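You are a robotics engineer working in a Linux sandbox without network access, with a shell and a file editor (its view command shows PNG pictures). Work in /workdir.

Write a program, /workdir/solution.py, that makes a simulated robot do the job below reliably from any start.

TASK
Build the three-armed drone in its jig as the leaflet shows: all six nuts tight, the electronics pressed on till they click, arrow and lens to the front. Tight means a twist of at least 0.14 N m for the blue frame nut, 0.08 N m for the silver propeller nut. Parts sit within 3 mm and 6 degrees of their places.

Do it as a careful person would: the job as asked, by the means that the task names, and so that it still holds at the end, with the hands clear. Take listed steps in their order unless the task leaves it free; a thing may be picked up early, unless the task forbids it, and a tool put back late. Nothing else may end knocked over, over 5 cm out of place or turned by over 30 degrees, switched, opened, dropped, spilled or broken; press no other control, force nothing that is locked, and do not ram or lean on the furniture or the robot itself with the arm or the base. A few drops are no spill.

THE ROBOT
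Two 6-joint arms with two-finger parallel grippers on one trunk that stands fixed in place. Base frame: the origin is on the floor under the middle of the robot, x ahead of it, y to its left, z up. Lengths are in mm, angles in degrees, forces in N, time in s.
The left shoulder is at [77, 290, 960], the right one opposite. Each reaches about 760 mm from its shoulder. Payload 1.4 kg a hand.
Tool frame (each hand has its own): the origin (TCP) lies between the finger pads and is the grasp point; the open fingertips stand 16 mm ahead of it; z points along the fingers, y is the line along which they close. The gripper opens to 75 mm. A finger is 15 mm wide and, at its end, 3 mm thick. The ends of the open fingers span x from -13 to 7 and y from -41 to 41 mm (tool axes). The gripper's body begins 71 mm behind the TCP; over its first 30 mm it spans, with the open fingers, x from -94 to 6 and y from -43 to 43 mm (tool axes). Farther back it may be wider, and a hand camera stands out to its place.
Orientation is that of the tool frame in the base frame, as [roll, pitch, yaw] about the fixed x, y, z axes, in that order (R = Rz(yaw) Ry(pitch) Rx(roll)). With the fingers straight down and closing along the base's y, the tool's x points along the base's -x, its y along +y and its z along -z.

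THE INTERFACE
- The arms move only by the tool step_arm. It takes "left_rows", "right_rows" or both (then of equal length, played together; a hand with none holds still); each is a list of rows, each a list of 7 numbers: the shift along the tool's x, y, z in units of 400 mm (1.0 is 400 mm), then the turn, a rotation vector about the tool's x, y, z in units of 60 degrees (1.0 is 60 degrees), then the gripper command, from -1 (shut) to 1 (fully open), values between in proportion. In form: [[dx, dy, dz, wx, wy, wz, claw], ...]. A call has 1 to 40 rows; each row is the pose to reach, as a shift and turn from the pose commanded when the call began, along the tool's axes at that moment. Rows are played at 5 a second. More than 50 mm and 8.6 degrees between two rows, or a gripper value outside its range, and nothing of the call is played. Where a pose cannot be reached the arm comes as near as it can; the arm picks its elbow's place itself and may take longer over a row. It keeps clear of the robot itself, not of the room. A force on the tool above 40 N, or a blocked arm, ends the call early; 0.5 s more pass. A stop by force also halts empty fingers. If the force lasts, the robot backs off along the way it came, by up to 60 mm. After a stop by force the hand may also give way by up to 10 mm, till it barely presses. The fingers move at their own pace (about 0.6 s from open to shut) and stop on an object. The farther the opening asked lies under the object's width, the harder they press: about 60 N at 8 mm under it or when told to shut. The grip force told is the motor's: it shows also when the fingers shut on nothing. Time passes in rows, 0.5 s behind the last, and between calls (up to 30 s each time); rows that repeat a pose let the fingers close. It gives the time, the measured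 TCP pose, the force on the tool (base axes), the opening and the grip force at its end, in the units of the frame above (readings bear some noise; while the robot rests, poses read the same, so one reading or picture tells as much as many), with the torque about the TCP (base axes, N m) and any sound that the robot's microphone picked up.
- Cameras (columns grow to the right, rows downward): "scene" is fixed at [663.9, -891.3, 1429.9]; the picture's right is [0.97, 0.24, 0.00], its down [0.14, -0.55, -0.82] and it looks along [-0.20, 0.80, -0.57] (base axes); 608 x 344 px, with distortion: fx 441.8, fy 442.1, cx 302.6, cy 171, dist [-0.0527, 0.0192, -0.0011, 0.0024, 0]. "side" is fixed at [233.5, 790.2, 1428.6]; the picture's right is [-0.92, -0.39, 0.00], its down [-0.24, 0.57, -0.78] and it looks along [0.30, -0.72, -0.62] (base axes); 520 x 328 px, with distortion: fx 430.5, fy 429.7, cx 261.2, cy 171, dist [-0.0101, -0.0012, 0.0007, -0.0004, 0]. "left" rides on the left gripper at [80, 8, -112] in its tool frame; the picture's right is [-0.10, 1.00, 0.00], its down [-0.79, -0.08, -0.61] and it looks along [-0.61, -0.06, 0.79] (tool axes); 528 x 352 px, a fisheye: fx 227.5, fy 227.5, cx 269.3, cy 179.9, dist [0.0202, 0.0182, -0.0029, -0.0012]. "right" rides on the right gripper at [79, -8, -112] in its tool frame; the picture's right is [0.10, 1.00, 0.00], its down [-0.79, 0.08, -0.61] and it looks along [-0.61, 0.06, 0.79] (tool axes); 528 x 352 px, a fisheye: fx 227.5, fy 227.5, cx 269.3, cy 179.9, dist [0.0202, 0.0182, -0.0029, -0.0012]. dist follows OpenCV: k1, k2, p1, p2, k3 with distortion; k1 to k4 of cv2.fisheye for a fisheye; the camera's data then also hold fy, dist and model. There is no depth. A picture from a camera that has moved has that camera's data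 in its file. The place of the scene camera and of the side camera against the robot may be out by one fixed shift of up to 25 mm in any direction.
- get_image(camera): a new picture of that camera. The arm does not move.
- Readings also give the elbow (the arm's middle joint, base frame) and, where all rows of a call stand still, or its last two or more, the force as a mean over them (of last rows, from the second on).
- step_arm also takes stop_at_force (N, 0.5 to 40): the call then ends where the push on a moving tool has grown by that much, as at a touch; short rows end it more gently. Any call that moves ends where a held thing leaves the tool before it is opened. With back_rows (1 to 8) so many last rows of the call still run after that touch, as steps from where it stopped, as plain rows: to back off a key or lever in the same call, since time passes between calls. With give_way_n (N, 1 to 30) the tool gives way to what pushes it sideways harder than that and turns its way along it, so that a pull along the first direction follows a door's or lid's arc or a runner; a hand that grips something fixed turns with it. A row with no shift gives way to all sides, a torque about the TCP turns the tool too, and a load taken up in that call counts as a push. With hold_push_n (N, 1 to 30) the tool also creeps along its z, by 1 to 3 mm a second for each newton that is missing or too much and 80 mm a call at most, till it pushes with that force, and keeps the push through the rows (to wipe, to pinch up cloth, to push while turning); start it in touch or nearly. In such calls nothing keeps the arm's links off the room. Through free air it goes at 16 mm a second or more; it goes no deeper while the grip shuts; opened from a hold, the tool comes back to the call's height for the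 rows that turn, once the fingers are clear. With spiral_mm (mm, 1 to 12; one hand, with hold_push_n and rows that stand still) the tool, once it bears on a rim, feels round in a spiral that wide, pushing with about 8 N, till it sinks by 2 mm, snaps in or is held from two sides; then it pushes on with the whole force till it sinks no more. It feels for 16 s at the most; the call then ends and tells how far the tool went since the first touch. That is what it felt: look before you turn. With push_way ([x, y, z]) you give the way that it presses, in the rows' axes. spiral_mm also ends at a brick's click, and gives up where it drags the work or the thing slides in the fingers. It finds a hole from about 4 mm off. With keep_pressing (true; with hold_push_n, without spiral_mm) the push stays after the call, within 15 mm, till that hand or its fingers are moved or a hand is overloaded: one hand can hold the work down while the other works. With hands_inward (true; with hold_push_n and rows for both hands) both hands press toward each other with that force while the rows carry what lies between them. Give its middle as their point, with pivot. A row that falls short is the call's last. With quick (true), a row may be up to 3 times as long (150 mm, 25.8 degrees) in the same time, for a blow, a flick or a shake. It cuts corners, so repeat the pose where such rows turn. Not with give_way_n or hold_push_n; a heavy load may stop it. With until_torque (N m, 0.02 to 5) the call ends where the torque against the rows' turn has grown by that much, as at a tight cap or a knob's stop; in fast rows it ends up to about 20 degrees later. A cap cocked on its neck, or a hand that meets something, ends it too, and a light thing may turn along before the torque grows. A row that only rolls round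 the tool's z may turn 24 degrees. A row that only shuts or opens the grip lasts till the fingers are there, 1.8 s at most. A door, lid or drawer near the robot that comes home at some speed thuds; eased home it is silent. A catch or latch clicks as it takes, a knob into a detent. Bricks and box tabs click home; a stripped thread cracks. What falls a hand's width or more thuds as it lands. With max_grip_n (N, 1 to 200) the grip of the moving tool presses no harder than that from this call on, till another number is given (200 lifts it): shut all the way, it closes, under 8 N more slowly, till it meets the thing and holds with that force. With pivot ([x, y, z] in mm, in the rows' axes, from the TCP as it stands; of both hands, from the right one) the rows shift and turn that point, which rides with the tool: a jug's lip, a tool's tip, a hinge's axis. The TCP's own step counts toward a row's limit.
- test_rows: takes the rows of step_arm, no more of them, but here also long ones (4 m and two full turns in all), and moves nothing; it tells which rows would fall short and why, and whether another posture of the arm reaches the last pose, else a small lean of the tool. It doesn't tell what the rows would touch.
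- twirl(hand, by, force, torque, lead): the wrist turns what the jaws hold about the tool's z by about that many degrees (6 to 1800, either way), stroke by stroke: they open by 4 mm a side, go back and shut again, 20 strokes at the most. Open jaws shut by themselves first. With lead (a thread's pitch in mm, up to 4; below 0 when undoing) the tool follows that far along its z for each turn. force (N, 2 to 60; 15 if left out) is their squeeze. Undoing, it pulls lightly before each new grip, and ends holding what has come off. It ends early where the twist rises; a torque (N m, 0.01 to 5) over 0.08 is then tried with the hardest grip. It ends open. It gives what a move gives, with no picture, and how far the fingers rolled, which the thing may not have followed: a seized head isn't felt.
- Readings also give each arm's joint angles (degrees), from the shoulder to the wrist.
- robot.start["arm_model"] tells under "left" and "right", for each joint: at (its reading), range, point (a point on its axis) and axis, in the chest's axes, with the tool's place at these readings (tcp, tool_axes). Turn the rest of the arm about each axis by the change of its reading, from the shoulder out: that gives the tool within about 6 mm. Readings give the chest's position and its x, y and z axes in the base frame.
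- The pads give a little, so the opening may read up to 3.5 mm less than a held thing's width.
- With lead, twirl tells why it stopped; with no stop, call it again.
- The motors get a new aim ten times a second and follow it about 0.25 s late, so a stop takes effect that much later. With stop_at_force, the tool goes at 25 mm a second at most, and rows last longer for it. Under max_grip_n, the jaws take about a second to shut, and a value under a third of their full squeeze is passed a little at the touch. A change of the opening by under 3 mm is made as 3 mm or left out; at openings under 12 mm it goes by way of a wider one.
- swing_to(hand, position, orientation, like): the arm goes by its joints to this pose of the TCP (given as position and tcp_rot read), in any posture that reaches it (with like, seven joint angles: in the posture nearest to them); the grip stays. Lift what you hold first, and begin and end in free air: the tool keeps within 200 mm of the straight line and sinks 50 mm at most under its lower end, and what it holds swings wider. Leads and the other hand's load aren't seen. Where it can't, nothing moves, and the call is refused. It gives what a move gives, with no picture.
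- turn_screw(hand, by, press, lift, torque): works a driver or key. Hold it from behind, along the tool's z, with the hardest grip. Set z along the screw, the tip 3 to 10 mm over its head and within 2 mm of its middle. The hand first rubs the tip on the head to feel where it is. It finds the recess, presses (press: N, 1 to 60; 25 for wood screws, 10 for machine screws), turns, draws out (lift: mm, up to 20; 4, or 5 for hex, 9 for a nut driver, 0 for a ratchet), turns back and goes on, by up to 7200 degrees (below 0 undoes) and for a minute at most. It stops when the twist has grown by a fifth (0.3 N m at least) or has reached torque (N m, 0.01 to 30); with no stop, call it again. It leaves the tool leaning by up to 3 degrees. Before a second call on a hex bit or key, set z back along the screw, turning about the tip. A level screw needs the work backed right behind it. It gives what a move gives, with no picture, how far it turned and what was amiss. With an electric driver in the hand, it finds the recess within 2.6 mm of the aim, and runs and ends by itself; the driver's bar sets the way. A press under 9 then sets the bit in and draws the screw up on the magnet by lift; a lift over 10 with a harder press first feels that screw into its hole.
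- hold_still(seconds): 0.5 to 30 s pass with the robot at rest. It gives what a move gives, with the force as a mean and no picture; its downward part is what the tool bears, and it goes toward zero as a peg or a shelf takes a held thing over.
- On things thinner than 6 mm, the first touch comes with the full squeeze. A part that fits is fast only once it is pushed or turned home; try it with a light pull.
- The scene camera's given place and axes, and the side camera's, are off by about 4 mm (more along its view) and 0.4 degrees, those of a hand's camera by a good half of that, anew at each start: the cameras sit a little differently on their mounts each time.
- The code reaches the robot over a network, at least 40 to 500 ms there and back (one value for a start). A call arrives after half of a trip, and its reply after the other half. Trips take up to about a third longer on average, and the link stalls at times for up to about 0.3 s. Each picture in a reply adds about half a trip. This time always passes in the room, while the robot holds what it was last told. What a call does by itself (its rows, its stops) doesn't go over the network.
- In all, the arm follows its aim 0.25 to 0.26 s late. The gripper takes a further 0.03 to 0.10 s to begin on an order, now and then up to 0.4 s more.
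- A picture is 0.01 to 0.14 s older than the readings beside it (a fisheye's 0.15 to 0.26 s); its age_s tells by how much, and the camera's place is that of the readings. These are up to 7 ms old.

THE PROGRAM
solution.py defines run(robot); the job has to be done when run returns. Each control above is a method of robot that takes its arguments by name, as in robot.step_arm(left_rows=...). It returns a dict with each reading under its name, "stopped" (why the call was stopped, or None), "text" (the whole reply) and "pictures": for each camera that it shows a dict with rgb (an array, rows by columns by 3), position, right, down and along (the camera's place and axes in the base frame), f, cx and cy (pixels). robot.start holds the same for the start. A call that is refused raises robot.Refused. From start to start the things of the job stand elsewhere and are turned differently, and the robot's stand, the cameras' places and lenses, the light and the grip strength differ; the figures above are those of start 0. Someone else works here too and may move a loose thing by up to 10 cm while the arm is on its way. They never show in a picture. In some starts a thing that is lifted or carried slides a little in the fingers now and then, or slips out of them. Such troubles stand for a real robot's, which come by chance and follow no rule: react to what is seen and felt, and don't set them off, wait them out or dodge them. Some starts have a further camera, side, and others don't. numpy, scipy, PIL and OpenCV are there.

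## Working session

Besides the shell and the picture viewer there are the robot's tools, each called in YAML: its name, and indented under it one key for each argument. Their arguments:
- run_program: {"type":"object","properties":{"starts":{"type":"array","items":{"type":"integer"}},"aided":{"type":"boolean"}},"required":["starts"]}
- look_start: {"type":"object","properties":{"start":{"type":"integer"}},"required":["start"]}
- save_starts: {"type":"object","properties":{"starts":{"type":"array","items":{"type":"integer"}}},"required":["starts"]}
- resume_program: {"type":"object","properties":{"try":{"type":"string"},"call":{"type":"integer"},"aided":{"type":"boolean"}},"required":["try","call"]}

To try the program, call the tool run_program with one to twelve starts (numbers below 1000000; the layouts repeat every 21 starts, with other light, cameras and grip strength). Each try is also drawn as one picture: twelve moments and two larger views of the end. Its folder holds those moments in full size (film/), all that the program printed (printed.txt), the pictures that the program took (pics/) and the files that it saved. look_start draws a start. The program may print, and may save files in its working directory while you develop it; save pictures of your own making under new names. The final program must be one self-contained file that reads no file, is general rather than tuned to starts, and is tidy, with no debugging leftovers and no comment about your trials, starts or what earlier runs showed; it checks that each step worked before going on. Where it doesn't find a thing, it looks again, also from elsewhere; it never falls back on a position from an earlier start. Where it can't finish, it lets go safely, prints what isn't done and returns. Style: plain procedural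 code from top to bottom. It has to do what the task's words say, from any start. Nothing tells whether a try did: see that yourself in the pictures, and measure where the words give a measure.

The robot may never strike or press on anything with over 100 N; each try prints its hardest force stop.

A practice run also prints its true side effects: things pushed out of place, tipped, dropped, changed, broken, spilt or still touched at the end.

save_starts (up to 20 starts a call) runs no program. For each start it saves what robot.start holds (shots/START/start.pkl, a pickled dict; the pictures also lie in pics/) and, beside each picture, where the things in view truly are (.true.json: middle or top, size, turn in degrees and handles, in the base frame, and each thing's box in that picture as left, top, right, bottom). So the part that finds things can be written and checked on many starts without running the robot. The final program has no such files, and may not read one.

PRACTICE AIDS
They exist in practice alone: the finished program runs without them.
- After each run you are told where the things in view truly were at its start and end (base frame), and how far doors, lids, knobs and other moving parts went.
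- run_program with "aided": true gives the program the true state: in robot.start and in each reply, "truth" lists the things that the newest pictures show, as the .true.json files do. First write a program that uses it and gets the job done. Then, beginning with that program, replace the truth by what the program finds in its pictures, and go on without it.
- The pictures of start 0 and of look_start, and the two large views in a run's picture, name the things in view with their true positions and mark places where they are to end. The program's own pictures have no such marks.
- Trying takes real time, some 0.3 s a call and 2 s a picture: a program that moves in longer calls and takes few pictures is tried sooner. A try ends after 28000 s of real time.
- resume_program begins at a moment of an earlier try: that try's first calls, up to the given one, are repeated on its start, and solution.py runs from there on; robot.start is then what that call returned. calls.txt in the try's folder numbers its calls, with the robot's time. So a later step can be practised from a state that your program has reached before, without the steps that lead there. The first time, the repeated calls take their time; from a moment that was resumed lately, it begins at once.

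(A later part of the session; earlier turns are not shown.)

```bash
cd /workdir && cat src/i_handling.py
```

```text
# ---------------------------------------------------------------- taking and putting parts

LEAD_IN = np.array([0.7, 0.5, -1.0, 0.5, 0.5, 0.7])
# How a part may have turned in the fingers (tool axes), how freely it is fitted from there, and how much better it must fit.
# Only a propeller can turn about other lines than the closing one, and the silver nut shows too faintly to tell.
SLIDES = [((0, 0, 0), (0.5, 1.5, 0.5), 0.06), *[((0, y, 0), (3, 10, 2), 0.15) for y in (0, -10, 10, -20, 20)]]
OWN_SLIDES = {"propeller": SLIDES + [((x, 0, z), (10, 10, 20), 0.25) for z in (0, -12, 12, -24, 24, -36, 36) for x in (0, -12, 12)],
              "propeller nut": []}
# Places to try round a peg, along and across the hand's heading; the cameras tell the first less well.
SEARCH = [(0, 0), (1.3, 0), (-1.3, 0), (0, 0), (2.2, 0.8), (-2.2, -0.8), (0, 1.2), (0, -1.2)]


def refit_held(job, views, part):
    """Corrects a held part's pose in the fingers, also where it has slid. Only a second view tells its distance well."""
    form, tool, axes = SHAPES[part["kind"]], views[0]["tool"], views[0]["at"][:3, :3]
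    others, prior, pinch = bodies(job, near=tool[:3, 3]), tool @ part["grip"], carry(tool, [1, 0, 11])
    at, share = fit(views[:1], form, prior, [0.5, 0.5, 0.1, 1, 0.3, 0.3], others, (3, 2, 1.5), pinch, prior, axes)
    for turn, turns, gain in OWN_SLIDES.get(part["kind"], SLIDES):
        if share < 0.9 * part["share"]:
            start = slide(views[0], form, about(pinch, turn=tool[:3, :3] @ turn) @ prior, 11, others)
            slid, more = fit(views[:1], form, start, [1.2, 0.7, 1.2, *turns], others, (5, 4, 3, 2, 1.5), pinch, prior, tool[:3, :3])
            if more > share + gain:
                at, share = slid, more
                say("    slid", gap(inverse(tool) @ at, inverse(tool) @ prior), share)  #DBG
    part["share"] = min(max(share, 0.55), 0.95 * part["share"] + 0.05 * share)
    if len(views) > 1:
        ray, best, views[1]["near"] = unit(pinch - views[0]["at"][:3, 3]), (0, at), views[1]["near"][:1] + views[0]["near"]
        for shift in (0, -2, 2, -4, 4):
            trial, _ = fit(views, form, pose(shift * ray) @ at, [0.4, 0.4, 2, 0.7, 0.5, 0.5], others, (3, 2, 1.5), pinch, at, axes)
            good, count = (m[0, 0] for m in adjust([(views[1], [])], [(form, trial, [freedom(pinch, np.zeros(6))])], others, (1.5,)))
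            score = good * count / (count + 15) - 0.01 * abs(shift)
            best = (score, trial) if score > best[0] else best
        say("    depth", best[0], count, (best[1] - at)[:3, 3] @ ray)  #DBG
        at = best[1] if best[0] > 0.15 else at
    part["grip"] = inverse(tool) @ at
    say("    held", gap(part["grip"], inverse(tool) @ prior), share)  #DBG


def tip_height(tool):
    return carry(tool, [[7, 0, 15], [-5, 0, 15]])[:, 2].min()


def descend(job, hand, at, height=16.0, lead=0.0, **options):
    """Comes down slowly onto a pose; with a lead, each joint turns the same way at the end, whatever its friction."""
    way = line(above(hand, at, height), at, 2.5)
    for k, share in enumerate(lead * np.clip(1 - np.arange(len(way)) / 5, 0, 1)):
        way[k] = tool_for(hand, joints_for(hand, way[k])[0] + share * LEAD_IN)
    return move(job, hand, line(wish(job, hand), way[0], 12) + way + [at], **options)


def reach_round(job, hand, part, grasp):
    """Brings the open fingers round a part, touching the ground once for its height. Gives the last view."""
    trim, drop, foot = np.array([0, 0, -2.5]), None, carry(part["at"], SHAPES[part["kind"]]["a"])[:, 2].min()
    flat = grasp["blade"] or foot < MAT_TOP + 2.5 and lean(part["at"]) < 2.5
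    ground = foot if flat and not grasp["blade"] else ground_under(job, carry(tool_on(part["at"], grasp), [7, 0, 15]))
    hover, slant = 14, 1 - tool_on(part["at"], grasp)[2, 2] ** 2
    for attempt in range(7):
        goal = tool_on(part["at"], grasp)
        clear = 0 if grasp["blade"] else tip_height(goal) - ground
        touch = not hover and flat and clear < (12 if drop is None else 2)
        descend(job, hand, pose(np.r_[trim[:2], -clear - 10] if touch else trim) @ above(hand, goal, hover), 26 if touch else 16)
        view = snap(job, hand)
        drop = ground - tip_height(view["tool"]) if touch else drop
        if abs(drop or 0) > 7:
            raise Setback(f"the fingers stop on something beside the {part['kind']}")
        place_view(job, view, raised(view["tool"], drop or 0))
        if in_view(job, part, view):
            part["share"] = refit(job, part, [view], [2, 2, 0.1 + slant, 0.5, 0.5, 2] if flat else [3, 3, 2, 1, 1, 2], 6)
        miss = gap(above(hand, tool_on(part["at"], grasp), hover), view["tool"])[:3]
        say("  miss", miss, part["share"], drop, clear)  #DBG
        if part["share"] < 0.3:
            raise Setback(f"the {part['kind']} is not where it was")
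        off = np.abs([miss @ np.cross(view["tool"][:3, 1], UP), miss @ view["tool"][:3, 1], miss[2] * (clear >= 2)])
        if not hover and (off < np.array([1.5 + 2.5 * slant * (not grasp["blade"]), 1.8, 1.0]) + 0.25 * attempt).all():
            return view
        trim = trim + (np.r_[0.6 * miss[:2], -drop] if touch else 0.6 * miss)
        hover *= off[1] > 4
    raise Setback(f"the fingers do not get round the {part['kind']}")


def take(job, hand, part, grasp, alike):
    """Picks a part up with a grasp, and from then on counts it as held with an alike one. A grasp that fails loses merit."""
    arm, before, form = job[hand], part["at"], SHAPES[part["kind"]]
    park(job, other(hand))
    travel(job, hand, above(hand, tool_on(before, grasp), 45), min(grasp["width"] + 14, 75))
    share = part["share"] = refit(job, part, [observe(job, hand)], [6, 6, 1.5, 1, 1, 5], 14)
    say("take", part["kind"], hand, grasp["name"], share, gap(part["at"], before), part["at"][:3, 3])  #DBG
    truth(job, part["at"][:3, 3])  #DBG
    if share < 0.45 or np.linalg.norm(gap(part["at"], before)[:2]) > 12:
        raise Setback(f"the {part['kind']} is not where it was")
    stake = 3 * np.array([g["way"][0] == grasp["way"][0] and abs(g["way"][1] - grasp["way"][1]) <= 10 for g in form["grasps"]])
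    form["merit"] -= stake
    seen = inverse(reach_round(job, hand, part, grasp)["tool"]) @ tool_on(part["at"], grasp)
    for force in (6, 200) if grasp["rough"] else (200,):
        move(job, hand, [0, 0], max_grip_n=force)
    say("  width", arm["width"], gap(seen, np.eye(4)))  #DBG
    if not (0 if grasp["blade"] else 0.3 if grasp["rough"] else 0.9) * grasp["width"] - 3 < arm["width"] < grasp["width"] + 3:
        raise Setback(f"the fingers did not close on the {part['kind']}")
    form["merit"] += stake * (not grasp["blade"])
    grip = pose(seen[:3, 3] * [1, 0, 1], turn_of(seen) * [0, 1, 0]) @ inverse(rolled_back(alike) @ alike["tool"])
    part.update(state="held", grip=grip, width=arm["width"])
    arm["held"] = part
    slide_to(job, hand, above(hand, true_pose(job, hand), 20), 5)
    if not grasp["rough"]:
        refit_held(job, [snap(job, hand)], part)


def let_go(job, hand):
    arm, part = job[hand], job[hand]["held"]
    part.update(state="loose", at=true_pose(job, hand) @ part["grip"])
    arm["held"] = None
    back_off(job, hand, 9 if arm["width"] > 1.5 else 22)


def back_off(job, hand, wider=9):
    """Stops bearing on anything, opens the fingers a little and raises them."""
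    at, opening = true_pose(job, hand), min(job[hand]["width"] + wider, 75)
    move(job, hand, [at, at, opening, opening], max_grip_n=200)
    slide_to(job, hand, above(hand, at, 35), 5)


def put_down(job, hand, stage):
    """Sets the held part down on the mat, and notes that it has to be found anew."""
    part = job[hand]["held"]
    at = stage @ inverse(part["grip"])
    park(job, other(hand))
    travel(job, hand, above(hand, at, 16))
    descend(job, hand, raised(at, -9 if job[hand]["width"] > 1.5 else -4), 20)
    say("  put down", gap(true_pose(job, hand), at), job[hand]["force"])  #DBG
    let_go(job, hand)
    forget(job, part, stage[:3, 3])


def comb(job, hand, part, tools):
    """Draws the tips of shut fingers over the ground along a way that moves a part."""
    say("COMB", part["kind"], hand, carry(inverse(part["at"]), carry(tools[0], [1, 0, 15])), lean(tools[0] @ pose(turn=[0, 180, 0])))  #DBG
    park(job, other(hand))
    travel(job, hand, above(hand, tools[0], 45), 0)
    descend(job, hand, above(hand, tools[0], 22), 14)
    view, before = observe(job, hand), part["at"]
    if refit(job, part, [view], [6, 6, 1.5, 2, 2, 5], 14) > 0.3 and np.linalg.norm(gap(part["at"], before)[:2]) < 12:
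        tools = pose((gap(part["at"], before) + gap(true_pose(job, hand), view["tool"]))[:3] * [1, 1, 0]) @ tools
        descend(job, hand, raised(tools[0], -5), 26)
        say("  comb down", gap(true_pose(job, hand), tools[0]), gap(part["at"], before))  #DBG
        snap(job, hand)  #DBG
        move(job, hand, list(raised(tools, -3)))
        say("  combed", gap(true_pose(job, hand), tools[-1]), job[hand]["force"])  #DBG
        snap(job, hand)  #DBG
    back_off(job, hand, 0)
    forget(job, part, part["at"][:3, 3])


def look_both(job, hand, both=True):
    """Pictures of a hand's camera and, if asked, of the other one, fitted to the jig, the drone and what the hand holds."""
    views, part = [snap(job, name) for name in (hand, other(hand))[:1 + both]], job[hand]["held"]
    if sight(job, views)[0] < 0.45 and sight(job, views, True).max() < 0.3:
        raise Setback("the drone does not look as it should")
    if part:
        refit_held(job, views, part)
    say("    drone", gap(inverse(job["jig"]) @ job["parts"][0]["at"], np.eye(4)))  #DBG
    return views


def misfit(job, hand, seat, slant=np.eye(4), anew=True):
    """Shift and turn that would bring the held part onto its seat, as the cameras show both, and the part's place."""
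    part = job[hand]["held"]
    at = (look_both(job, hand, "twist" not in seat)[0] if anew else observe(job, hand))["tool"] @ part["grip"]
    miss = offset(part["kind"], at, slant @ raised(goal_of(seat), seat["rest"]))
    say("  misfit", job["robot"].n, miss, "F", job[hand]["force"], "lag", gap(job[hand]["read"], job[hand]["aim"])[:3], "at", carry(inverse(job["jig"]), at[:3, 3]))  #DBG
    return miss, at[:3, 3]


def line_up(job, hand, seat, slant=np.eye(4)):
    """Holds the part right over its seat, with the other hand watching unless it is a nut. Gives the wish that would seat it."""
    height, part = seat["entry"] + 4.5, job[hand]["held"]
    at = raised(slant @ goal_of(seat) @ inverse(part["grip"]), seat["rest"] + height - 2.5)
    travel(job, hand, above(hand, at, 22))
    watch = None if "twist" in seat else best_watch(job, hand, part, raised(at, -2))
    if watch is not None:
        travel(job, other(hand), watch, 75)
        say("  watch", watch[:3, 3], gap(true_pose(job, other(hand)), watch))  #DBG
    for gain in (1.0, 0.7, 0.5):
        descend(job, hand, at, 20, 1)
        miss, place = misfit(job, hand, seat, slant)
        miss[2] += height
        at = about(place, gain * miss[:3], gain * miss[3:]) @ wish(job, hand)
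        if np.linalg.norm(miss[:2]) < 1.5 and np.abs(miss[2:]).max() < 1.5:
            break
    return raised(at, -height)


def onto_peg(job, hand, seat):
    """Lowers the held part onto its peg, hop by hop where it stays on the tip. Gives the last misfit."""
    home, entry, entered = line_up(job, hand, seat), seat["entry"], False
    across = unit(home[:3, 1] * [1, 1, 0])
    for along, aside in SEARCH:
        if not entered:
            descend(job, hand, raised(home, entry - 4.5), 25, 1)
            miss, place = misfit(job, hand, seat)
        if entered or miss[2] > 2.2 - entry:
            if entered:
                slide_to(job, hand, raised(home, 12), 2.5)
            slide_to(job, hand, raised(home, -3.5), 2.5, 1)
            miss, place = misfit(job, hand, seat)
            entered = miss[2] > 12 - entry
        if is_down(seat, miss):
            break
        shift = miss[:3] * [1, 1, 0] + (along * np.cross(across, UP) + aside * across) * (not entered)
        home = about(place, 0.7 * shift, 0.7 * miss[3:] * UP) @ home
    return miss


def onto_thread(job, hand, seat):
    """Rests a nut on its screw beside the hole, to learn how high it is held, and feels for the hole. Tells whether it sank."""
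    home, part, entry = line_up(job, hand, seat), job[hand]["held"], seat["entry"]
    across = unit(home[:3, 1] * [1, 1, 0])
    beside = np.array([pose(side * across) @ raised(home, entry - 5) for side in (4.5, -4.5)])
    descend(job, hand, beside[room(beside, obstacles(job), part["width"], part["width"])[0].argmax()], 20, 1)
    error = np.clip(misfit(job, hand, seat, anew=False)[0][2] + entry, -4, 4)
    say("  TIP", error)  #DBG
    truth(job, goal_of(seat)[:3, 3], "nut")  #DBG
    home, part["grip"] = raised(home, -error), pose(error * UP @ home[:3, :3]) @ part["grip"]
    for span in (6, 8):
        descend(job, hand, raised(home, -2.5), 20, 1)
        miss, place = misfit(job, hand, seat, anew=False)
        if miss[2] < -entry / 2:
            at = pose(miss[:3] * [1, 1, 0]) @ pushed(hand, true_pose(job, hand), place, -3 * UP)
            move(job, hand, [pose(span * np.sin(a) * np.cross(across, UP) + 0.6 * span * np.sin(8 * a) * across) @ at
                             for a in np.linspace(0, 2 * np.pi, 33)])
            slide_to(job, hand, raised(true_pose(job, hand), -5), 2.5, 1)
            say("  WIGGLE")  #DBG
            miss = misfit(job, hand, seat, anew=False)[0]
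        truth(job, goal_of(seat)[:3, 3], "nut")  #DBG
        if miss[2] > -entry / 2 and np.linalg.norm(miss[:2]) < 6.5:
            return True
    return False


def into_pocket(job, hand, seat, choice):
    """Dips a corner of the held part into its pocket, pushes it into the pocket's corner and levels it. Gives the misfit."""
    part, goal, (a, b), ways = job[hand]["held"], raised(goal_of(seat), seat["rest"]), POCKETS[seat["kind"]][2:], []
    points = obstacles(job)
    for x, y in itertools.product((1, -1), repeat=2):
        corner, way, turn = carry(goal, [x * a, y * b, 0]), goal[:3, :3] @ [x, y, 0], goal[:3, :3] @ np.degrees([-y / b, x / a, 0])
        tool = raised(about(corner, -1.7 * way, turn) @ goal @ inverse(part["grip"]), seat["entry"] - 2)
        free = min(*room(tool[None], points, part["width"], part["width"])[0], 5) + reach_rating(hand, tool, 25, 3)
        ways.append((free, corner, way, turn))
    _, corner, way, turn = sorted(ways, key=lambda entry: -entry[0])[choice % 3]
    say("  corner", [round(w[0], 1) for w in ways], way)  #DBG
    descend(job, hand, raised(line_up(job, hand, seat, about(corner, -1.7 * way, turn)), seat["entry"] - 5), 25, 1)
    at, shares = true_pose(job, hand), [*np.linspace(0, 1, 8), 1]
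    move(job, hand, [pushed(hand, at, corner, 2.2 * share * way - 1.2 * UP) for share in shares])
    at = true_pose(job, hand)
    move(job, hand, [pushed(hand, about(corner, turn=-share * turn) @ at, corner, (2 - 1.5 * share) * way - (1 + 3 * share) * UP)
                     for share in shares])
    return misfit(job, hand, seat)[0]


def is_down(seat, miss):
    return miss[2] > -min(3.5, 0.5 * seat["entry"]) and np.linalg.norm(miss[:2]) < 3


def insert(job, hand, seat):
    """Brings the held part down on its seat, and presses it home if it has to click."""
    clicks = job["clicks"]
    for attempt in range(5 if seat["kind"] in POCKETS else 2):
        if "twist" in seat:
            if onto_thread(job, hand, seat):
                return
            continue
        miss = into_pocket(job, hand, seat, attempt) if seat["kind"] in POCKETS else onto_peg(job, hand, seat)
        if seat["clicks"] and job["clicks"] == clicks and (is_down(seat, miss) or np.linalg.norm(miss[:2]) < 1.2):
            press(job, hand, seat)
            miss = miss if job["clicks"] > clicks else misfit(job, hand, seat)[0]
        if job["clicks"] > clicks or is_down(seat, miss):
            return
    raise Setback(f"the {seat['kind']} does not go onto its seat")


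# ---------------------------------------------------------------- pressing parts home

def hold_down(job, hand):
    """Takes hold of a motor and bears on it, so that a push on the nose does not tip the drone."""
    points, beside = obstacles(job), true_pose(job, other(hand))[None]
    motors = [carry(part["at"], [82, 0, 18]) for part in job["built"] if part["kind"] == "arm"]
    tools = np.array([pinch_at(motor, bearing(hand, motor) + yaw, pitch)
                      for motor in motors for yaw in range(-105, 106, 15) for pitch in range(-10, 51, 10)])
    free = np.minimum(apart(hand, tools, beside), apart(hand, raised(tools, 40), beside))
    rating = reach_rating(hand, tools, 40, 8) + np.minimum(free, 50) / 5 + 5 * -tools[:, 2, 2]
    for k in np.argsort(-rating)[:np.isfinite(rating).sum()]:
        if room(np.array([raised(tools[k], height) for height in (0, 15, 30)]), points, 27, 40)[0].min() > 1.5 \
                and route(job, hand, above(hand, tools[k], 40), 40):
            say("  hold", k // 105, free[k], rating[k])  #DBG
            travel(job, hand, above(hand, tools[k], 40), 40)
            descend(job, hand, raised(tools[k], -2), 30)
            move(job, hand, [0, 0], max_grip_n=200)
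            at = true_pose(job, hand)
            if 18 < job[hand]["width"] < 28:
                move(job, hand, [pushed(hand, at, motors[k * len(motors) // len(tools)], -force * UP) for force in (*range(2, 13, 2), 12)])
            state(job, hand, "  holding")  #DBG
            return


def press(job, hand, seat):
    """Pushes straight down on a seat, harder and harder, until there is a click."""
    point, nose = goal_of(seat)[:3, 3], seat["place"][0] < -55
    if nose:
        hold_down(job, other(hand))
    at, force, played, clicks = true_pose(job, hand), 2, True, job["clicks"]
    while played and force < 30 and job["clicks"] == clicks:
        played = move(job, hand, [pushed(hand, at, point, -(force + more) * UP) for more in (1, 2, 3, 3)])
        force += 3
        say("  press", force, gap(true_pose(job, hand), at), job[hand]["force"])  #DBG
    move(job, hand, [pushed(hand, at, point, -less * UP) for less in (*range(force * played, 2, -3), 2, 2)])
    say("  unloaded", gap(true_pose(job, hand), at), job[hand]["force"])  #DBG
    if nose and job[other(hand)]["opening"] == 0:
        back_off(job, other(hand))


def press_on_top(job, seat):
    """Presses a part that rests on its seat with the tips of shut fingers."""
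    part, ways = seat["part"], []
    top, points = carry(part["at"], [0, 0, SHAPES[part["kind"]]["a"][:, 2].max()]), obstacles(job, part)
    for hand in HANDS:
        tools = np.array([tool_at(top, bearing(hand, top) + yaw, pitch) @ pose([-1 - 6 * np.tanh(pitch / 8), 0, -15])
                          for yaw in (0, -30, 30, -60, 60) for pitch in range(0, 51, 10)])
        rating = reach_rating(hand, tools, 30, 8) + np.minimum(room(tools, points, 0, 0)[0], 5) + 10 * -tools[:, 2, 2]
        ways.append((rating.max(), hand, tools[rating.argmax()]))
    _, hand, tool = max(ways, key=lambda entry: entry[0])
    say("TOP PRESS", hand)  #DBG
    park(job, other(hand))
    travel(job, hand, above(hand, tool, 30), 0)
    descend(job, hand, raised(tool, 8), 20, 1)
    miss = gap(tool, observe(job, hand)["tool"])[:3] * [1, 1, 0]
    descend(job, hand, pose(miss - 5 * UP) @ tool, 28, 1)
    press(job, hand, seat)
    slide_to(job, hand, above(hand, true_pose(job, hand), 35), 5)


# ---------------------------------------------------------------- tightening nuts

def best_stroke(job, part, place):
    """The hand and the tool poses, 5 degrees apart, of the longest clockwise stroke round a nut."""
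    level = [dict(p, at=goal_of(p["seat"])) if p["kind"] == "plate" else p for p in job["parts"] if p is not part]
    points, best = obstacles(dict(job, parts=level)), (-np.inf, None, None)
    points = points[np.linalg.norm(points - place, axis=1) < 220]
    for hand in HANDS:
        for pitch in range(0, 56, 5):
            tools = np.array([pinch_at(place + part["seat"]["pinch"] * UP, bearing(hand, place) + yaw, pitch) for yaw in range(150, -151, -5)])
            usable = np.minimum(ease(hand, tools), ease(hand, raised(tools, 12)) + 4) > 10
            usable[usable] = np.min(room(tools[usable], points, 15, 27), 0) > 1.5
            for first, last in np.flatnonzero(np.diff(np.r_[0, usable, 0])).reshape(-1, 2):
                count = min(last - first, 39)
                first = np.clip(11, first, last - count)
                if count > 5 and count - pitch / 5 > best[0]:
                    best = (count - pitch / 5, hand, tools[first:first + count])
    return best[1:]


def tighten(job, seat, part):
    """Runs a nut down stroke by stroke, and slowly at the end, until it stands against the twist asked for in two grips."""
    place = goal_of(seat)[:3, 3]
    hand, stroke = best_stroke(job, part, place)
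    if hand is None:
        raise Setback(f"no room to turn the {part['kind']}")
    say("stroke", hand, len(stroke) * 5, lean(stroke[0] @ pose(turn=[0, 180, 0])))  #DBG
    park(job, other(hand))
    travel(job, hand, above(hand, stroke[0], 30), 27)
    descend(job, hand, raised(stroke[0], -1), 25)
    view, marks = observe(job, hand), np.linspace(0, len(stroke) - 1, len(stroke) // 4 + 2).round().astype(int)
    start = stroke[0, :3, 3] + goal_of(seat)[:3, 3] - place - gap(view["tool"], true_pose(job, hand))[:3]
    say("  at nut", gap(view["tool"], stroke[0]), start - stroke[0, :3, 3])  #DBG
    stroke = pose(start - true_pose(job, hand)[:3, 3] - UP) @ stroke
    descend(job, hand, stroke[0], 10)
    arm, k, twists, played, firm = job[hand], 0, [0], True, 0
    while firm < 2:
        if k >= len(stroke) - 2 or twists[-1] >= seat["twist"]:
            move(job, hand, [27, *stroke[marks[marks < k][::-1]]], quick=True)
            say("  back", start - true_pose(job, hand)[:3, 3], stroke[0, :3, 3] - start)  #DBG
            stroke, k = pose(np.clip(stroke[0, :3, 3] + 0.4 * (start - true_pose(job, hand)[:3, 3]), start - 6, start + 6) - stroke[0, :3, 3]) @ stroke, 0
        if played and max(twists[-2:]) < 0.5 * seat["twist"]:
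            firm = 0
            played = move(job, hand, [0] * int(k == 0) + list(stroke[marks[marks > k]]), quick=True, max_grip_n=seat["squeeze"],
                          until_torque=0.6 * seat["twist"])
        else:
            played = move(job, hand, [0] * int(k == 0) + list(stroke[k + 1:k + 3]), max_grip_n=seat["squeeze"])
        reached = max(np.argmin([np.linalg.norm(gap(at, wish(job, hand))[3:]) for at in stroke]), k + 1)
        seat["turned"], k = seat["turned"] + 5 * (reached - k) * (arm["width"] > 10), reached
        twists.append(arm["torque"][2])
        firm += twists[-1] >= seat["twist"]
        say("  stroke", seat["turned"], k, "w", arm["width"], "T", arm["torque"], "F", arm["force"], gap(true_pose(job, hand), stroke[k]))  #DBG
        if arm["width"] < 10:
            raise Setback(f"the fingers lost the {part['kind']}")
        if len(twists) > 120 or seat["turned"] > 14 * 360:
            raise Setback(f"the {part['kind']} does not get tight")
    say("TIGHT", seat["turned"], "free %.2f" % np.median(twists[1:-4] or [0]), np.array(twists[-5:]))  #DBG
    back_off(job, hand)
    return hand
```

```bash
cd /workdir && cat src/j_survey.py src/k_build.py
```

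```text
# ---------------------------------------------------------------- looking round

def begin(robot):
    """The job's record: the hands, the model of their errors, and the parts found so far."""
    job = dict(robot=robot, clicks=0, jig=None, parts=[], lost=[], clutter=np.zeros((0, 3)), model=np.r_[0, 0, 0, ERRORS, ERRORS],
               doubt=np.diag(np.r_[30, 30, 8, ERRORS_SPREAD, ERRORS_SPREAD] ** 2), left={}, right={})
    take_readings(job, robot.start)
    for hand in HANDS:
        picture = robot.start["pictures"][hand]
        job[hand].update(aim=job[hand]["read"], opening=75.0, held=None, mount=find_mount(job, hand, picture), lens=make_view(picture))
        level = tool_at(SHOULDER[hand] + [390, 0, -110])
        learn(job, lambda model: (level, true_pose(job, hand, level, model)), np.diag([2, 2, 1, 1e4, 1e4, 1e4]))
    return job


def nearer_hand(point):
    return HANDS[bool(point[1] < 0)]


def look_at(job, hand, point, distance=270, twist=0, pitch=-5):
    """Takes a hand to where its camera shows a point clear of the fingers, about as asked, and takes a picture."""
    asked = [(d, slant, t, p) for d in range(distance, 560, 25) for slant in (10, 18, 25) for t in (twist, twist / 2, 0)
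             for p in range(-20, 46, 5)]
    asked.sort(key=lambda a: (a[0] - distance) / 4 + abs(a[1] - 14) + abs(a[2] - twist) + abs(a[3] - pitch))
    for d, slant, t, p in asked:
        at = tool_at(point, bearing(hand, point) + t, p) @ pose(
            [d * np.sin(np.radians(slant)) - 80, 0, 112 - d * np.cos(np.radians(slant))])
        if at[2, 3] > MAT_TOP + 115 and ease(hand, at) > 10:
            break
    park(job, other(hand))
    travel(job, hand, at, 75)
    return snap(job, hand)


def set_jig(job, at):
    seat = dict(base=dict(at=at), place=(0, 0, 0), yaw=0)
    job.update(jig=at, parts=[dict(kind="lower plate", state="fitted", at=at, seat=seat, play=[1.5, 1.5, 0.3, 0.6, 0.6, 1.2])])


def spot_jig(job, point):
    """Looks at a point; tells the jig's likeliest pose in that picture and the share of its edges found there."""
    stand = merged([(SHAPES["jig"], np.eye(4)), (SHAPES["lower plate"], np.eye(4))])
    view, best = look_at(job, nearer_hand(point), [*point, MAT_TOP], 320), (0, None)
    mask_out(view, view["near"])
    for score, at in search([view], stand, np.eye(4), pose([*point, MAT_TOP + 1]), (250, 250), range(0, 360, 8), 2):
        for turn in (0, 180):
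            at = at @ pose(turn=[0, 0, turn])
            share = fit([view], stand, slide(view, stand, at, 36, rolls=(-5, -2.5, 0, 2.5, 5)), [12, 12, 12, 5, 5, 5],
                        reaches=(8, 6, 4, 3, 2, 1.5), pivot=view["tool"][:3, 3], prior=at)[1]
            say("jig?", score, share, at[:3, 3], heading(at))  #DBG
            best = (share, at) if share > best[0] else best
    return best


def find_jig(job):
    """Looks for the jig from several places. Tells whether it was found."""
    for point in ([450, 60], [450, -60], [430, 300], [430, -300], [600, 150], [600, -150], [280, 100], [280, -100]):
        share, at = spot_jig(job, point)
        if share > 0.6 and np.linalg.norm(at[:2, 3] - point) > 100:
            share, at = spot_jig(job, at[:2, 3])
        if share > 0.7:
            job["model"][:3] = at[0, 3], at[1, 3], heading(at)
            set_jig(job, at)
            return True
    return False


def survey(job, spots=((-70, 170), (-330, -165, 0, 165, 330)), **more):
    """Pictures of the whole mat and its surroundings."""
    points = [carry(job["jig"], [x, y, 0]) for k, y in enumerate(spots[1]) for x in spots[0][::(-1) ** k]]
    views = []
    for hand in HANDS:
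        for point in points:
            if nearer_hand(point) == hand:
                views.append(look_at(job, hand, point, **more))
                sight(job, views[-1:])
    return views


def calibrate(job):
    """Learns the jig's place and the arms' errors from pictures of the jig, taken in different postures."""
    views = []
    for hand in HANDS:
        for k, (distance, twist, pitch) in enumerate(((270, 0, 0), (240, 75, -5), (240, -75, -5), (240, 0, 40))):
            views.append(look_at(job, hand, carry(job["jig"], [20, 0, 0]), distance, twist, pitch))
            sight(job, views[-1:], wide=k < 3)
            set_jig(job, jig_pose(job["model"]))
    job["doubt"][:3], job["doubt"][:, :3] = 0, 0
    for view in views:
        if view["seen"] is not None:
            place_view(job, view, job["jig"] @ view["seen"])
    return [view for view in views if view["seen"] is not None]


def table_area(job):
    return job["jig"] @ pose([52, 0, -1]), (240, 430)


def take_stock(job):
    """Finds the parts, and where wood lies on the mat that is not the jig: the plate's rest."""
    views = calibrate(job) + survey(job)
    find_parts(job, views, *table_area(job))
    area = job["jig"] @ pose([*MAT_MIDDLE, 7])
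    wood = cv2.morphologyEx(colour_map(views, "wood", area, MAT_HALF - 8), cv2.MORPH_OPEN, np.ones((2, 2)))
    job["clutter"] = carry(area, level_grid(MAT_HALF - 8)[wood > 0.5])


def look_for(job, point, **more):
    """Looks for the missing parts round a point, from one place and, while they are missing or doubtful, from others."""
    views, known = [], len(job["parts"])
    for twist in (0, 50, -50):
        job["parts"][known:] = [part for part in job["parts"][known:] if not doubtful(part)]
        if any(missing(job, kind) for kind in KIT):
            views.append(look_at(job, nearer_hand(point), [*point[:2], MAT_TOP], twist=twist, **more))
            sight(job, views[-1:])
            find_parts(job, views, pose([*point[:2], MAT_TOP]), (160, 160))


def look_again(job, wanted):
    """Looks for lost parts where they were last and then, as long as one is wanted, everywhere."""
    while job["lost"]:
        look_for(job, job["lost"].pop(), distance=240)
    for spots, twist in ((((-70, 170), (-330, -165, 0, 165, 330)), 30), (((-120, 40, 200), (-370, -220, -70, 70, 220, 370)), -30)):
        if wanted():
            find_parts(job, survey(job, spots, distance=230, twist=twist), *table_area(job))


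def loose(job, kind):
    return [part for part in job["parts"] if upright(part["kind"]) == kind and part["state"] == "loose"]


# ---------------------------------------------------------------- the leaflet's steps
# A seat: the kind of part, which earlier part bears it (0 is the lower plate) and its place and heading there,
# how high over that the part rests until it is pressed or turned home, and how much higher it first meets the seat.

TIGHT = [0.3, 0.3, 0.4, 0.3, 0.3, 0.3]


def seat_for(kind, on, place, yaw=0, rest=0.0, entry=0.0, play=TIGHT, clicks=False, **more):
    return dict(kind=kind, on=on, place=place, yaw=yaw, rest=rest, entry=entry, play=play, clicks=clicks, part=None, **more)


def leaflet(base):
    seats = [
        *[seat_for("arm", 0, (*stud, 30.7), yaw, entry=24, play=TIGHT[:5] + [2]) for stud, yaw in zip(STUDS, (90, -90, 0))],
        seat_for("plate", 0, (0, 0, 40), entry=14.5, play=[0.4, 0.4, 1.5, 0.5, 10, 0.5]),
        *[seat_for("frame nut", 0, (*stud, 42.5), rest=5.5, entry=6.3, play=[0.3, 0.3, 10, 1, 1, 1], over=4, pinch=8.5, squeeze=200, twist=0.24) for stud in STUDS],
        *[seat_for(kind, 4, (*POCKETS[kind][:2], 3), rest=1.5, entry=4, clicks=True) for kind in ("battery", "controller", "camera", "receiver")],
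        seat_for("antenna", 4, (-78, -21, 6.5), rest=2, entry=7, clicks=True),
        seat_for("GPS", 4, (38, -19, 27.7), rest=1.2, entry=6.7, clicks=True),
        *[seat_for("propeller", on, (82, 0, 26.3), 90, entry=19, play=[0.4, 0.4, 0.5, 1, 1, 360]) for on in (1, 2, 3)],
        *[seat_for("propeller nut", on, (82, 0, 34.3), rest=5, entry=5, play=[0.3, 0.3, 10, 1, 1, 1], over=13 + on, pinch=6.5, squeeze=22, twist=0.15) for on in (1, 2, 3)]]
    for seat in seats:
        seat["base"] = dict(at=goal_of(seats[seat["on"] - 1])) if seat["on"] else base
    return seats


def last_seat(job, kind):
    return [seat for seat in job["seats"] if seat["kind"] == upright(kind)][-1]


def pick(job, part, way):
    """Picks a part up as a carry says."""
    say("PLAN", part["kind"], way[3], way[0], way[4][2, 3] > 760, way[1]["name"], way[4][:2, 3])  #DBG
    job["target"] = part
    take(job, way[3], part, *way[1:3])


def restage(job, part, way):
    pick(job, part, way)
    job["lost"].append(part["at"][:3, 3])
    put_down(job, *way[3:])
    job["target"] = None


def free_up(job, part):
    """If a part is hard to pick up, moves a neighbour that bars the way, or combs the part. Tells whether it did."""
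    kind, at, rating = part["kind"], part["at"], access(job, part)
    if rating > -22:
        return False
    near = [p for p in job["parts"] if p["state"] == "loose" and 0 < np.linalg.norm(gap(p["at"], at)[:3]) < 230]
    alone = best_way(kind, at, [at], obstacles(job, part, *near), False)
    if alone and alone[0] > rating + 8:
        neighbour = min(near, key=lambda p: room_rating(kind, alone[1], at, carry(p["at"], skin(SHAPES[p["kind"]])), 12))
        way = best_stage(job, neighbour, last_seat(job, neighbour["kind"]))[0]
        if way:
            restage(job, neighbour, way)
            return True
    hand, tools = best_comb(job, part, rating + 6) if kind == "propeller" or rating == -np.inf else (None, None)
    if hand:
        comb(job, hand, part, tools)
    return hand is not None


def set_up(job, part):
    """Rights a tipped part, or takes a step toward that. Tells whether it did."""
    way = best_righting(job, part)
    if way is None and free_up(job, part):
        return True
    way = way or best_stage(job, part, last_seat(job, part["kind"]))[0]
    if way:
        restage(job, part, way)
    return way is not None


def bring_nearer(job):
    """Deals with one part that is tipped or would be hard to pick up when its turn has come. Tells whether there was one."""
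    if any(set_up(job, part) for part in job["parts"] if part["state"] == "loose" and part["kind"] not in KIT):
        return True
    rated = [(access(by_then(job, last_seat(job, p["kind"])), p), p) for p in job["parts"] if p["state"] == "loose" and p["kind"] in KIT]
    for later, part in sorted(rated, key=lambda entry: entry[0]):
        if later < -22 or later < min(access(job, part) - 4, -8):
            say("HARD", part["kind"], later, access(job, part), part["at"][:2, 3])  #DBG
            if free_up(job, part):
                return True
            way = best_stage(job, part, last_seat(job, part["kind"]))[0]
            if way:
                restage(job, part, way)
                return True
    return False


def make_room(job):
    """Finds all parts, and brings the awkward ones nearer while the drone is not yet in the way."""
    wanted = sum(KIT.values())
    for part in filter(doubtful, job["parts"][1:]):
        forget(job, part, part["at"][:3, 3])
    for _ in range(16):
        try:
            recover(job)
            look_again(job, lambda: len(job["parts"]) - 1 < wanted)
            wanted = len(job["parts"]) - 1
            if not bring_nearer(job):
                return
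        except Setback as reason:
            print(f"Setback: {reason}.")
            say("SETBACK", reason, job["robot"].n)  #DBG


def fetch(job, seat):
    """Picks up a part for a seat, by way of a handier place if need be. Gives the hand that holds it."""
    kind = seat["kind"]
    for staged in range(8):
        look_again(job, lambda: not loose(job, kind))
        if any(set_up(job, part) for part in loose(job, kind) if part["kind"] != kind):
            continue
        parts = [part for part in loose(job, kind) if part["kind"] == kind]
        if not parts:
            raise Setback(f"no upright {kind} is to be seen")
        astray = [part for part in parts if np.linalg.norm(gap(part["at"], goal_of(seat))[:3]) < 25]
        ways = [(best_way(kind, part["at"], goals_of(seat), obstacles(job, part)), part) for part in astray or parts]
        way, part = max(ways, key=lambda entry: entry[0][0] if entry[0] else -np.inf)
        rating, exact = way[0] if way else -np.inf, True
        for _, candidate in ways if rating < -7 and (staged == 0 or not way) else ():
            first, onward = best_stage(job, candidate, seat)
            if first and min(onward, first[0] + 8) - 4 > rating:
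                way, part, rating, exact = first, candidate, min(onward, first[0] + 8) - 4, False
        if rating < -14 and staged < 3 and free_up(job, part):
            continue
        if not way:
            raise Setback(f"no way to reach the {kind}")
        if exact:
            pick(job, part, way)
            if kind == "propeller":
                seat["yaw"] = heading(inverse(seat["base"]["at"]) @ way[4] @ way[2]["tool"] @ part["grip"])
            return way[3]
        restage(job, part, way)
    raise Setback(f"the {kind} cannot be brought within easy reach")


def is_seated(job, hand, seat, part, rest):
    """Looks, if need be from several places, whether a part sits on its seat, and notes where it is. None if it is not seen."""
    goal, best, views = raised(goal_of(seat), rest), (0, None), look_both(job, hand)
    starts = {"plate": [about([-7, 0, 0], turn=[0, tip, 0]) for tip in (0, -4.5, -9)],
              "propeller": [pose(turn=yaw * UP) for yaw in range(0, 180, 9)]}.get(part["kind"], [np.eye(4)])
    slack = [1.5, 1.5, 2, 1.5, 2.5, 8 if part["kind"] == "propeller" else 2]
    for twist in (None, 50, -50, 0):
        if twist is not None:
            views = views[-1:] + [look_at(job, hand, goal[:3, 3], 200, twist)]
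            sight(job, views[-1:])
        best = max([best] + [fit_part(job, part, goal @ start, views, slack) for start in starts], key=lambda entry: entry[0])
        miss = offset(part["kind"], goal if best[1] is None else best[1], goal)
        say("CHECK", part["kind"], best[0], miss)  #DBG
        truth(job, goal[:3, 3], {"frame nut": "blue", "propeller nut": "silver", "propeller": "orange"}.get(part["kind"], part["kind"]))  #DBG
        seated = np.linalg.norm(miss[:3]) < 3 and np.abs(miss[3:]).max() < 4 + max(seat["play"][3:5])
        if best[0] > 0.4 and seated:
            break
    part["at"] = best[1] if best[0] > 0.4 else goal
    return seated if best[0] > 0.4 else None


def press_home(job):
    """Presses the electronics again, the last one first, until as many clicks hold as there are of them."""
    seats = [seat for seat in job["seats"] if seat["clicks"] and seat["part"]]
    for seat in seats[-1:] + seats[::-1]:
        if job["clicks"] < len(seats):
            press_on_top(job, seat)
    if job["clicks"] < len(seats):
        print("Not all of the electronics were heard to click.")
    job["clicks"] = len(seats)


def fill(job, seat):
    """Puts a part on a seat, unless one is there already, and makes it fast."""
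    part = seat["part"]
    if part and "twist" in seat and seat["turned"] < 360 and not is_seated(job, nearer_hand(part["at"][:3, 3]), seat, part, seat["rest"]):
        forget(job, part, part["at"][:3, 3])
        seat["part"] = None
    if seat["part"] is None:
        hand = fetch(job, seat)
        part, clicks = job[hand]["held"], job["clicks"]
        dump(job, "held%d" % (len(job["built"]) - 1))  #DBG
        insert(job, hand, seat)
        let_go(job, hand)
        job["target"] = None
        if "twist" in seat:
            part["at"] = raised(goal_of(seat), seat["rest"])
        elif not is_seated(job, hand, seat, part, seat["rest"] * (job["clicks"] == clicks)) and job["clicks"] == clicks:
            job["target"] = part
            raise Setback(f"the {part['kind']} is not on its seat")
        part.update(state="fitted", seat=seat, play=seat["play"])
        seat.update(part=part, turned=0)
    if "twist" in seat:
        dump(job, "rest%d" % (len(job["built"]) - 1))  #DBG
        hand, under = tighten(job, seat, part), job["built"][seat["over"]]
        part["at"] = goal_of(seat)
        if under["kind"] == "plate":
            under.update(at=goal_of(under["seat"]), play=TIGHT)
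        else:
            is_seated(job, hand, under["seat"], under, 0)
        if seat["turned"] < 5 * 360 and is_seated(job, hand, seat, part, 0) is False:
            raise Setback(f"the {seat['kind']} has not run all the way down")
    press_home(job)


def recover(job):
    """After a setback: sets down what is held, clears the hands, and has the part in question looked for anew."""
    for hand in HANDS:
        part = job[hand]["held"]
        if part:
            slide_to(job, hand, above(hand, true_pose(job, hand), 35), 5)
            put_down(job, hand, part["at"])
        elif true_pose(job, hand)[2, 3] < MAT_TOP + 100:
            back_off(job, hand, 9 * (job[hand]["opening"] == 0))
    if job.get("target") is not None and any(p is job["target"] for p in job["parts"]):
        forget(job, job["target"], job["target"]["at"][:3, 3])
    job["target"] = None


def assemble(job):
    """Goes through the leaflet's steps, trying each several times, as far as it gets."""
    for seat in job["seats"][len(job["built"]) - 1:]:
        seat["base"] = job["built"][seat["on"]]
        dump(job, "seat%d" % (len(job["built"]) - 1))  #DBG
        for attempt in range(5):
            try:
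                if attempt:
                    recover(job)
                fill(job, seat)
                job["built"].append(seat["part"])
                break
            except Setback as reason:
                print(f"Setback: {reason}.")
                say("SETBACK", reason, job["robot"].n)  #DBG
        else:
            return


def run(robot):
    robot = Timed(robot)  #DBG
    job = begin(robot)
    if not find_jig(job):
        print("Not done: the jig was not found.")
        return
    take_stock(job)
    job.update(built=job["parts"][:1], seats=leaflet(job["parts"][0]))
    make_room(job)
    assemble(job)
    left = [seat["kind"] for seat in job["seats"][len(job["built"]) - 1:]]
    for _ in range(3):
        try:
            recover(job)
            for hand in HANDS:
                park(job, hand)
            break
        except Setback as reason:
            print(f"Setback: {reason}.")
    print("Not fitted: " + ", ".join(left) + "." if left else "The drone is built.")
    robot.report()  #DBG
```

```bash
cd /workdir && cat dev/xlib2.py dev/sm.py dev/lg.py; cat /tmp/d1.py; cat mk.sh; sed -n 1,100p dev/ld.py | grep -n "^def " 
```

```text
import pickle, time, json
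np.set_printoptions(suppress=True,precision=2,linewidth=200)
_LOG=open('log.txt','w')
def say(*a): print(*[round(float(x),2) if isinstance(x,(float,np.floating)) else x for x in a],flush=True,file=_LOG)
NAMES={'motor arm':('arm',0,(31.65,0,22)),'orange propeller':('propeller',0,(0,0,4)),'upper frame plate':('plate',90,(-7,0,18)),'blue frame nut':('frame nut',0,(0,0,6)),'silver propeller nut':('propeller nut',0,(0,0,9.4)),'flight controller':('controller',90,(0,0,7)),'flight battery':('battery',90,(0,0,9)),'nose camera':('camera',90,(-4.7,0,10.3))}
def truth_parts(truth):
    out=[]
    for t in truth:
        if t['name'] not in NAMES: continue
        k,dy,c=NAMES[t['name']]; out.append(dict(kind=k,state='loose',at=pose(t['centre'],[0,0,t['yaw']+dy])@pose(-np.array(c))))
    return out
def dump(job,name):
    n=job['robot'].n
    pickle.dump({k:v for k,v in job.items() if k not in('robot','views')},open('%s_%d.pkl'%(name,n),'wb')); say('DUMP',name,n,'t',job['robot'].last.get('t'))
def restore(robot,path):
    job=pickle.load(open(path,'rb')); job['robot']=robot; robot.n=int(path[:-4].split('_')[-1]); return job
def of(job,kind,state='loose'): return [p for p in job['parts'] if p['kind']==kind and p['state']==state]
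def state(job,h,tag): say(tag,'lag',gap(job[h]['read'],job[h]['aim']),'F',job[h]['force'],'T',job[h]['torque'],'w',job[h]['width'])
class Timed:
    def __init__(s,r): s.r=r; s.t={}; s.start=s.last=r.start; s.Refused=r.Refused; s.t0=time.time(); s.truth=r.start.get('truth'); s.n=0; s.pics=0
    def __getattr__(s,n):
        def f(**k):
            t=time.time(); r=getattr(s.r,n)(**k); s.n+=1; e=s.t.setdefault(n,[0,0]); e[0]+=1; e[1]+=time.time()-t
            if 't' in r: s.last=r
            s.truth=r.get('truth') or s.truth
            if n=='get_image': s.pics+=1
            else:
                l=[x for x in r['text'].split('\n') if x and not x.startswith(('left_','right_','left joints allow','right joints allow','chest','t:','truth'))]
                if l: say('HEARD',s.n,r.get('t'),l)
            return r
        return f
    def report(s): say('TIME',time.time()-s.t0,'cpu',time.process_time(),'sim',s.last.get('t'),{k:(a,round(b)) for k,(a,b) in s.t.items()})
def truth(job,near,name=''):
    T=[t for t in getattr(job['robot'],'truth',None) or [] if name in t['name']]
    if T: t=min(T,key=lambda t:np.linalg.norm(np.array(t['centre'])-near)); say('   TRUTH',t['name'],carry(inverse(job['jig']),t['centre']),t.get('size'),wrap(t.get('yaw',0)-heading(job['jig'])),{k:v for k,v in t.items() if k not in('box','name','centre','size','yaw')})
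def resume(robot,path,n):
    """job from a dump, brought to the state after call n"""
    robot=Timed(robot); job=restore(robot,path); robot.n=n; take_readings(job,robot.start); return robot,job
def tr(job,near,name=''):
    job['robot'].get_image(camera='left' if near[1]>0 else 'right'); truth(job,near,name)
def go_on(job,last=19,tries=2):
    for seat in job['seats'][len(job['built'])-1:last]:
        seat['base']=job['built'][seat['on']]; dump(job,'seat%d'%(len(job['built'])-1))
        for attempt in range(tries):
            try:
                fill(job,seat); break
            except Setback as reason:
                say('SETBACK',reason,job['robot'].n); recover(job)
        job['built'].append(seat['part'] or dict(kind='none'))
    dump(job,'end')
    for hand in HANDS: park(job,hand)
    job['robot'].report()
def take_up(robot,path,n=None):
    robot=Timed(robot); job=restore(robot,'/workdir/runs/'+path); job.setdefault('clicks',sum(bool(s['clicks'] and s['part']) for s in job['seats'])); take_readings(job,dict(robot.start,text=''))
    k=len(job['built'])-1; LEARNT.update({h:job['model'][OWN[h]] for h in HANDS})
    for old,new in zip(job['seats'][k:],leaflet(job['parts'][0])[k:]): old.update({a:b for a,b in new.items() if a not in('part','yaw') and (a!='base' or a not in old)})
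    return job
def opening_moves(robot,room_first=False):
    robot=Timed(robot); job=begin(robot); find_jig(job); take_stock(job)
    job.update(built=job["parts"][:1],seats=leaflet(job["parts"][0]))
    if room_first: make_room(job)
    return job
def only(job,which,tries=3,upto=19):
    for k in range(len(job['built'])-1,upto):
        seat=job['seats'][k]
        if k in which:
            seat['base']=job['built'][seat['on']]; dump(job,'seat%d'%k)
            for attempt in range(tries):
                try:
                    if attempt: recover(job)
                    fill(job,seat); break
                except Setback as reason: say('SETBACK',reason,job['robot'].n)
            else: recover(job)
        job['built'].append(seat['part'] or dict(kind='none',at=goal_of(seat)))
def take_up_auto(robot,run):
    import glob,os
    best=None
    for f in glob.glob('/workdir/runs/%s_start*/log.txt'%run):
        for l in open(f):
            w=l.split()
            if l.startswith('DUMP') and -0.01<robot.start['t']-float(w[4])<6:
                p=os.path.dirname(f)+'/%s_%s.pkl'%(w[1],w[2]); j=pickle.load(open(p,'rb'))
                d=sum(np.linalg.norm(j[h]['read'][:3,3]-robot.start[h+'_position']) for h in HANDS)+0.01*(robot.start['t']-float(w[4]))
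                if best is None or d<best[0]: best=(d,p)
    say('TAKE UP',*best); return take_up(robot,best[1][len('/workdir/runs/'):])
# short summary of runs: sm.py 029 [starts]
import sys,glob,re
for d in sorted(glob.glob(f'/workdir/runs/{sys.argv[1]}_start*'),key=lambda d:int(d.split('start')[1])):
    if len(sys.argv)>2 and d.split('start')[1] not in sys.argv[2:]: continue
    out=[]; n=0
    try: L=open(d+'/log.txt').read().split('\n')
    except Exception: continue
    for l in L:
        w=l.split()
        if l.startswith('DUMP seat'): out.append('\n %s@%s t%d:'%(w[1][4:],w[2],float(w[4])))
        elif l.startswith('PLAN'): m=re.match(r'PLAN (.*) (left|right) (\S+) (True|False)',l); out.append(' %s %s%s%s'%(m[1].replace('propeller','prop'),m[2][0].upper(),round(float(m[3])),'' if m[4]=='True' else '(stage)')+('' if float(m[3])>-8 else '{%s}'%re.search(r'\((.*)\)',l)[1].replace(' ','')))
        elif l.startswith('  misfit'): out.append('.')
        elif l.startswith('  press'): out.append('p')
        elif l.startswith('    slid'): out.append('~')
        elif l.startswith('stroke'): out.append(' stroke %s%s'%(w[1][0].upper(),w[2]))
        elif l.startswith('TIGHT'): out.append(' '+' '.join(w[1:]))
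        elif l.startswith('COMB'): out.append(' COMB')
        elif l.startswith('HARD'): out.append(' hard')
        elif l.startswith('TOP PRESS'): out.append(' TOP')
        elif l.startswith('CHECK'): m=re.search(r'([\d.]+) \[',l); out.append(' ck%s'%m[1])
        elif l.startswith('SETBACK'): out.append(' [!'+l[8:].replace('the ','')+']')
        elif l.startswith('OUTLIER'): out.append('o')
        elif l.startswith('HEARD'):
            for k in ('snap','pop','blocked','thud','crack','left the tool'):
                if k in l: out.append(' <%s %s>'%(k,w[1]))
        elif l.startswith('TIME'): out.append('\n '+' '.join(w[:6]))
    print('==',d.split('/')[-1],''.join(out))
# lg.py RUN START from_call to_call [filter-out regex]: log lines between two calls
import sys,re
run,s,a,b=sys.argv[1],sys.argv[2],int(sys.argv[3]),int(sys.argv[4]); out=sys.argv[5] if len(sys.argv)>5 else 'sight|     no|drone|stroke |stops so far|watch'
n=0
for l in open(f'/workdir/runs/{run}_start{s}/log.txt'):
    w=l.split()
    if l.startswith('DUMP'): n=int(w[2])
    elif l.startswith(('HEARD','  misfit')): n=int(w[1])
    elif l.startswith('SETBACK'): n=int(w[-1])
    if a<=n<=b and not re.search(out,l): print(re.sub(r' +',' ',l.rstrip())[:190])
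exec(open('/workdir/dev/ld.py').read()); exec(open('/workdir/dev/lay.py').read())
ims=[]
for s in (5,6,17,8):
    job=load_job(f'039_start{s}',lastdump(f'039_start{s}','seat0',9999)); ims.append(draw(job,str(s)))
    for p in job['parts']:
        if p['kind']=='propeller' and radius(p)>650: print(s,p['at'][:3,3],radius(p).round(),heading(p['at']).round(),lean(p['at']).round(),[round(wrap(heading(p['at'])-bearing(h,p['at'][:3,3]),180)) for h in HANDS],[np.linalg.norm((p['at'][:3,3]-SHOULDER[h])[:2]).round() for h in HANDS])
sheet(ims,2,'/tmp/pv.png')
#!/bin/bash
cd /workdir; cat src/*.py dev/xlib2.py "$@" > solution.py
5:def sheet(ims,cols,path,scale=1):
15:def overlay(view,bodies,centre=None,size=(200,150),z=3,others=(),gain=1.0):
26:def orthov(view,at,w,h,res):
31:def say(*a): print(*[round(float(x),2) if isinstance(x,(float,np.floating)) else x for x in a],flush=True)
32:def load_pic(path):
35:def load_view(job,path,width,start=0):
43:def cal_survey(s):
55:def truth(*a): pass
56:def pic_at(run,call):
62:def view_at(job,run,call,width):
66:def take_readings0(j,st): j["clicks"]=0; take_readings(j,dict(st,text=""))
67:def _nom():
71:def use_start(s):
74:def calls_of(run):
77:def load_job(run,name):
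82:def lastdump(run,pat,call):
85:def pair(run,call):
88:def shift_of(run,call):
97:def pair(run,call):
```

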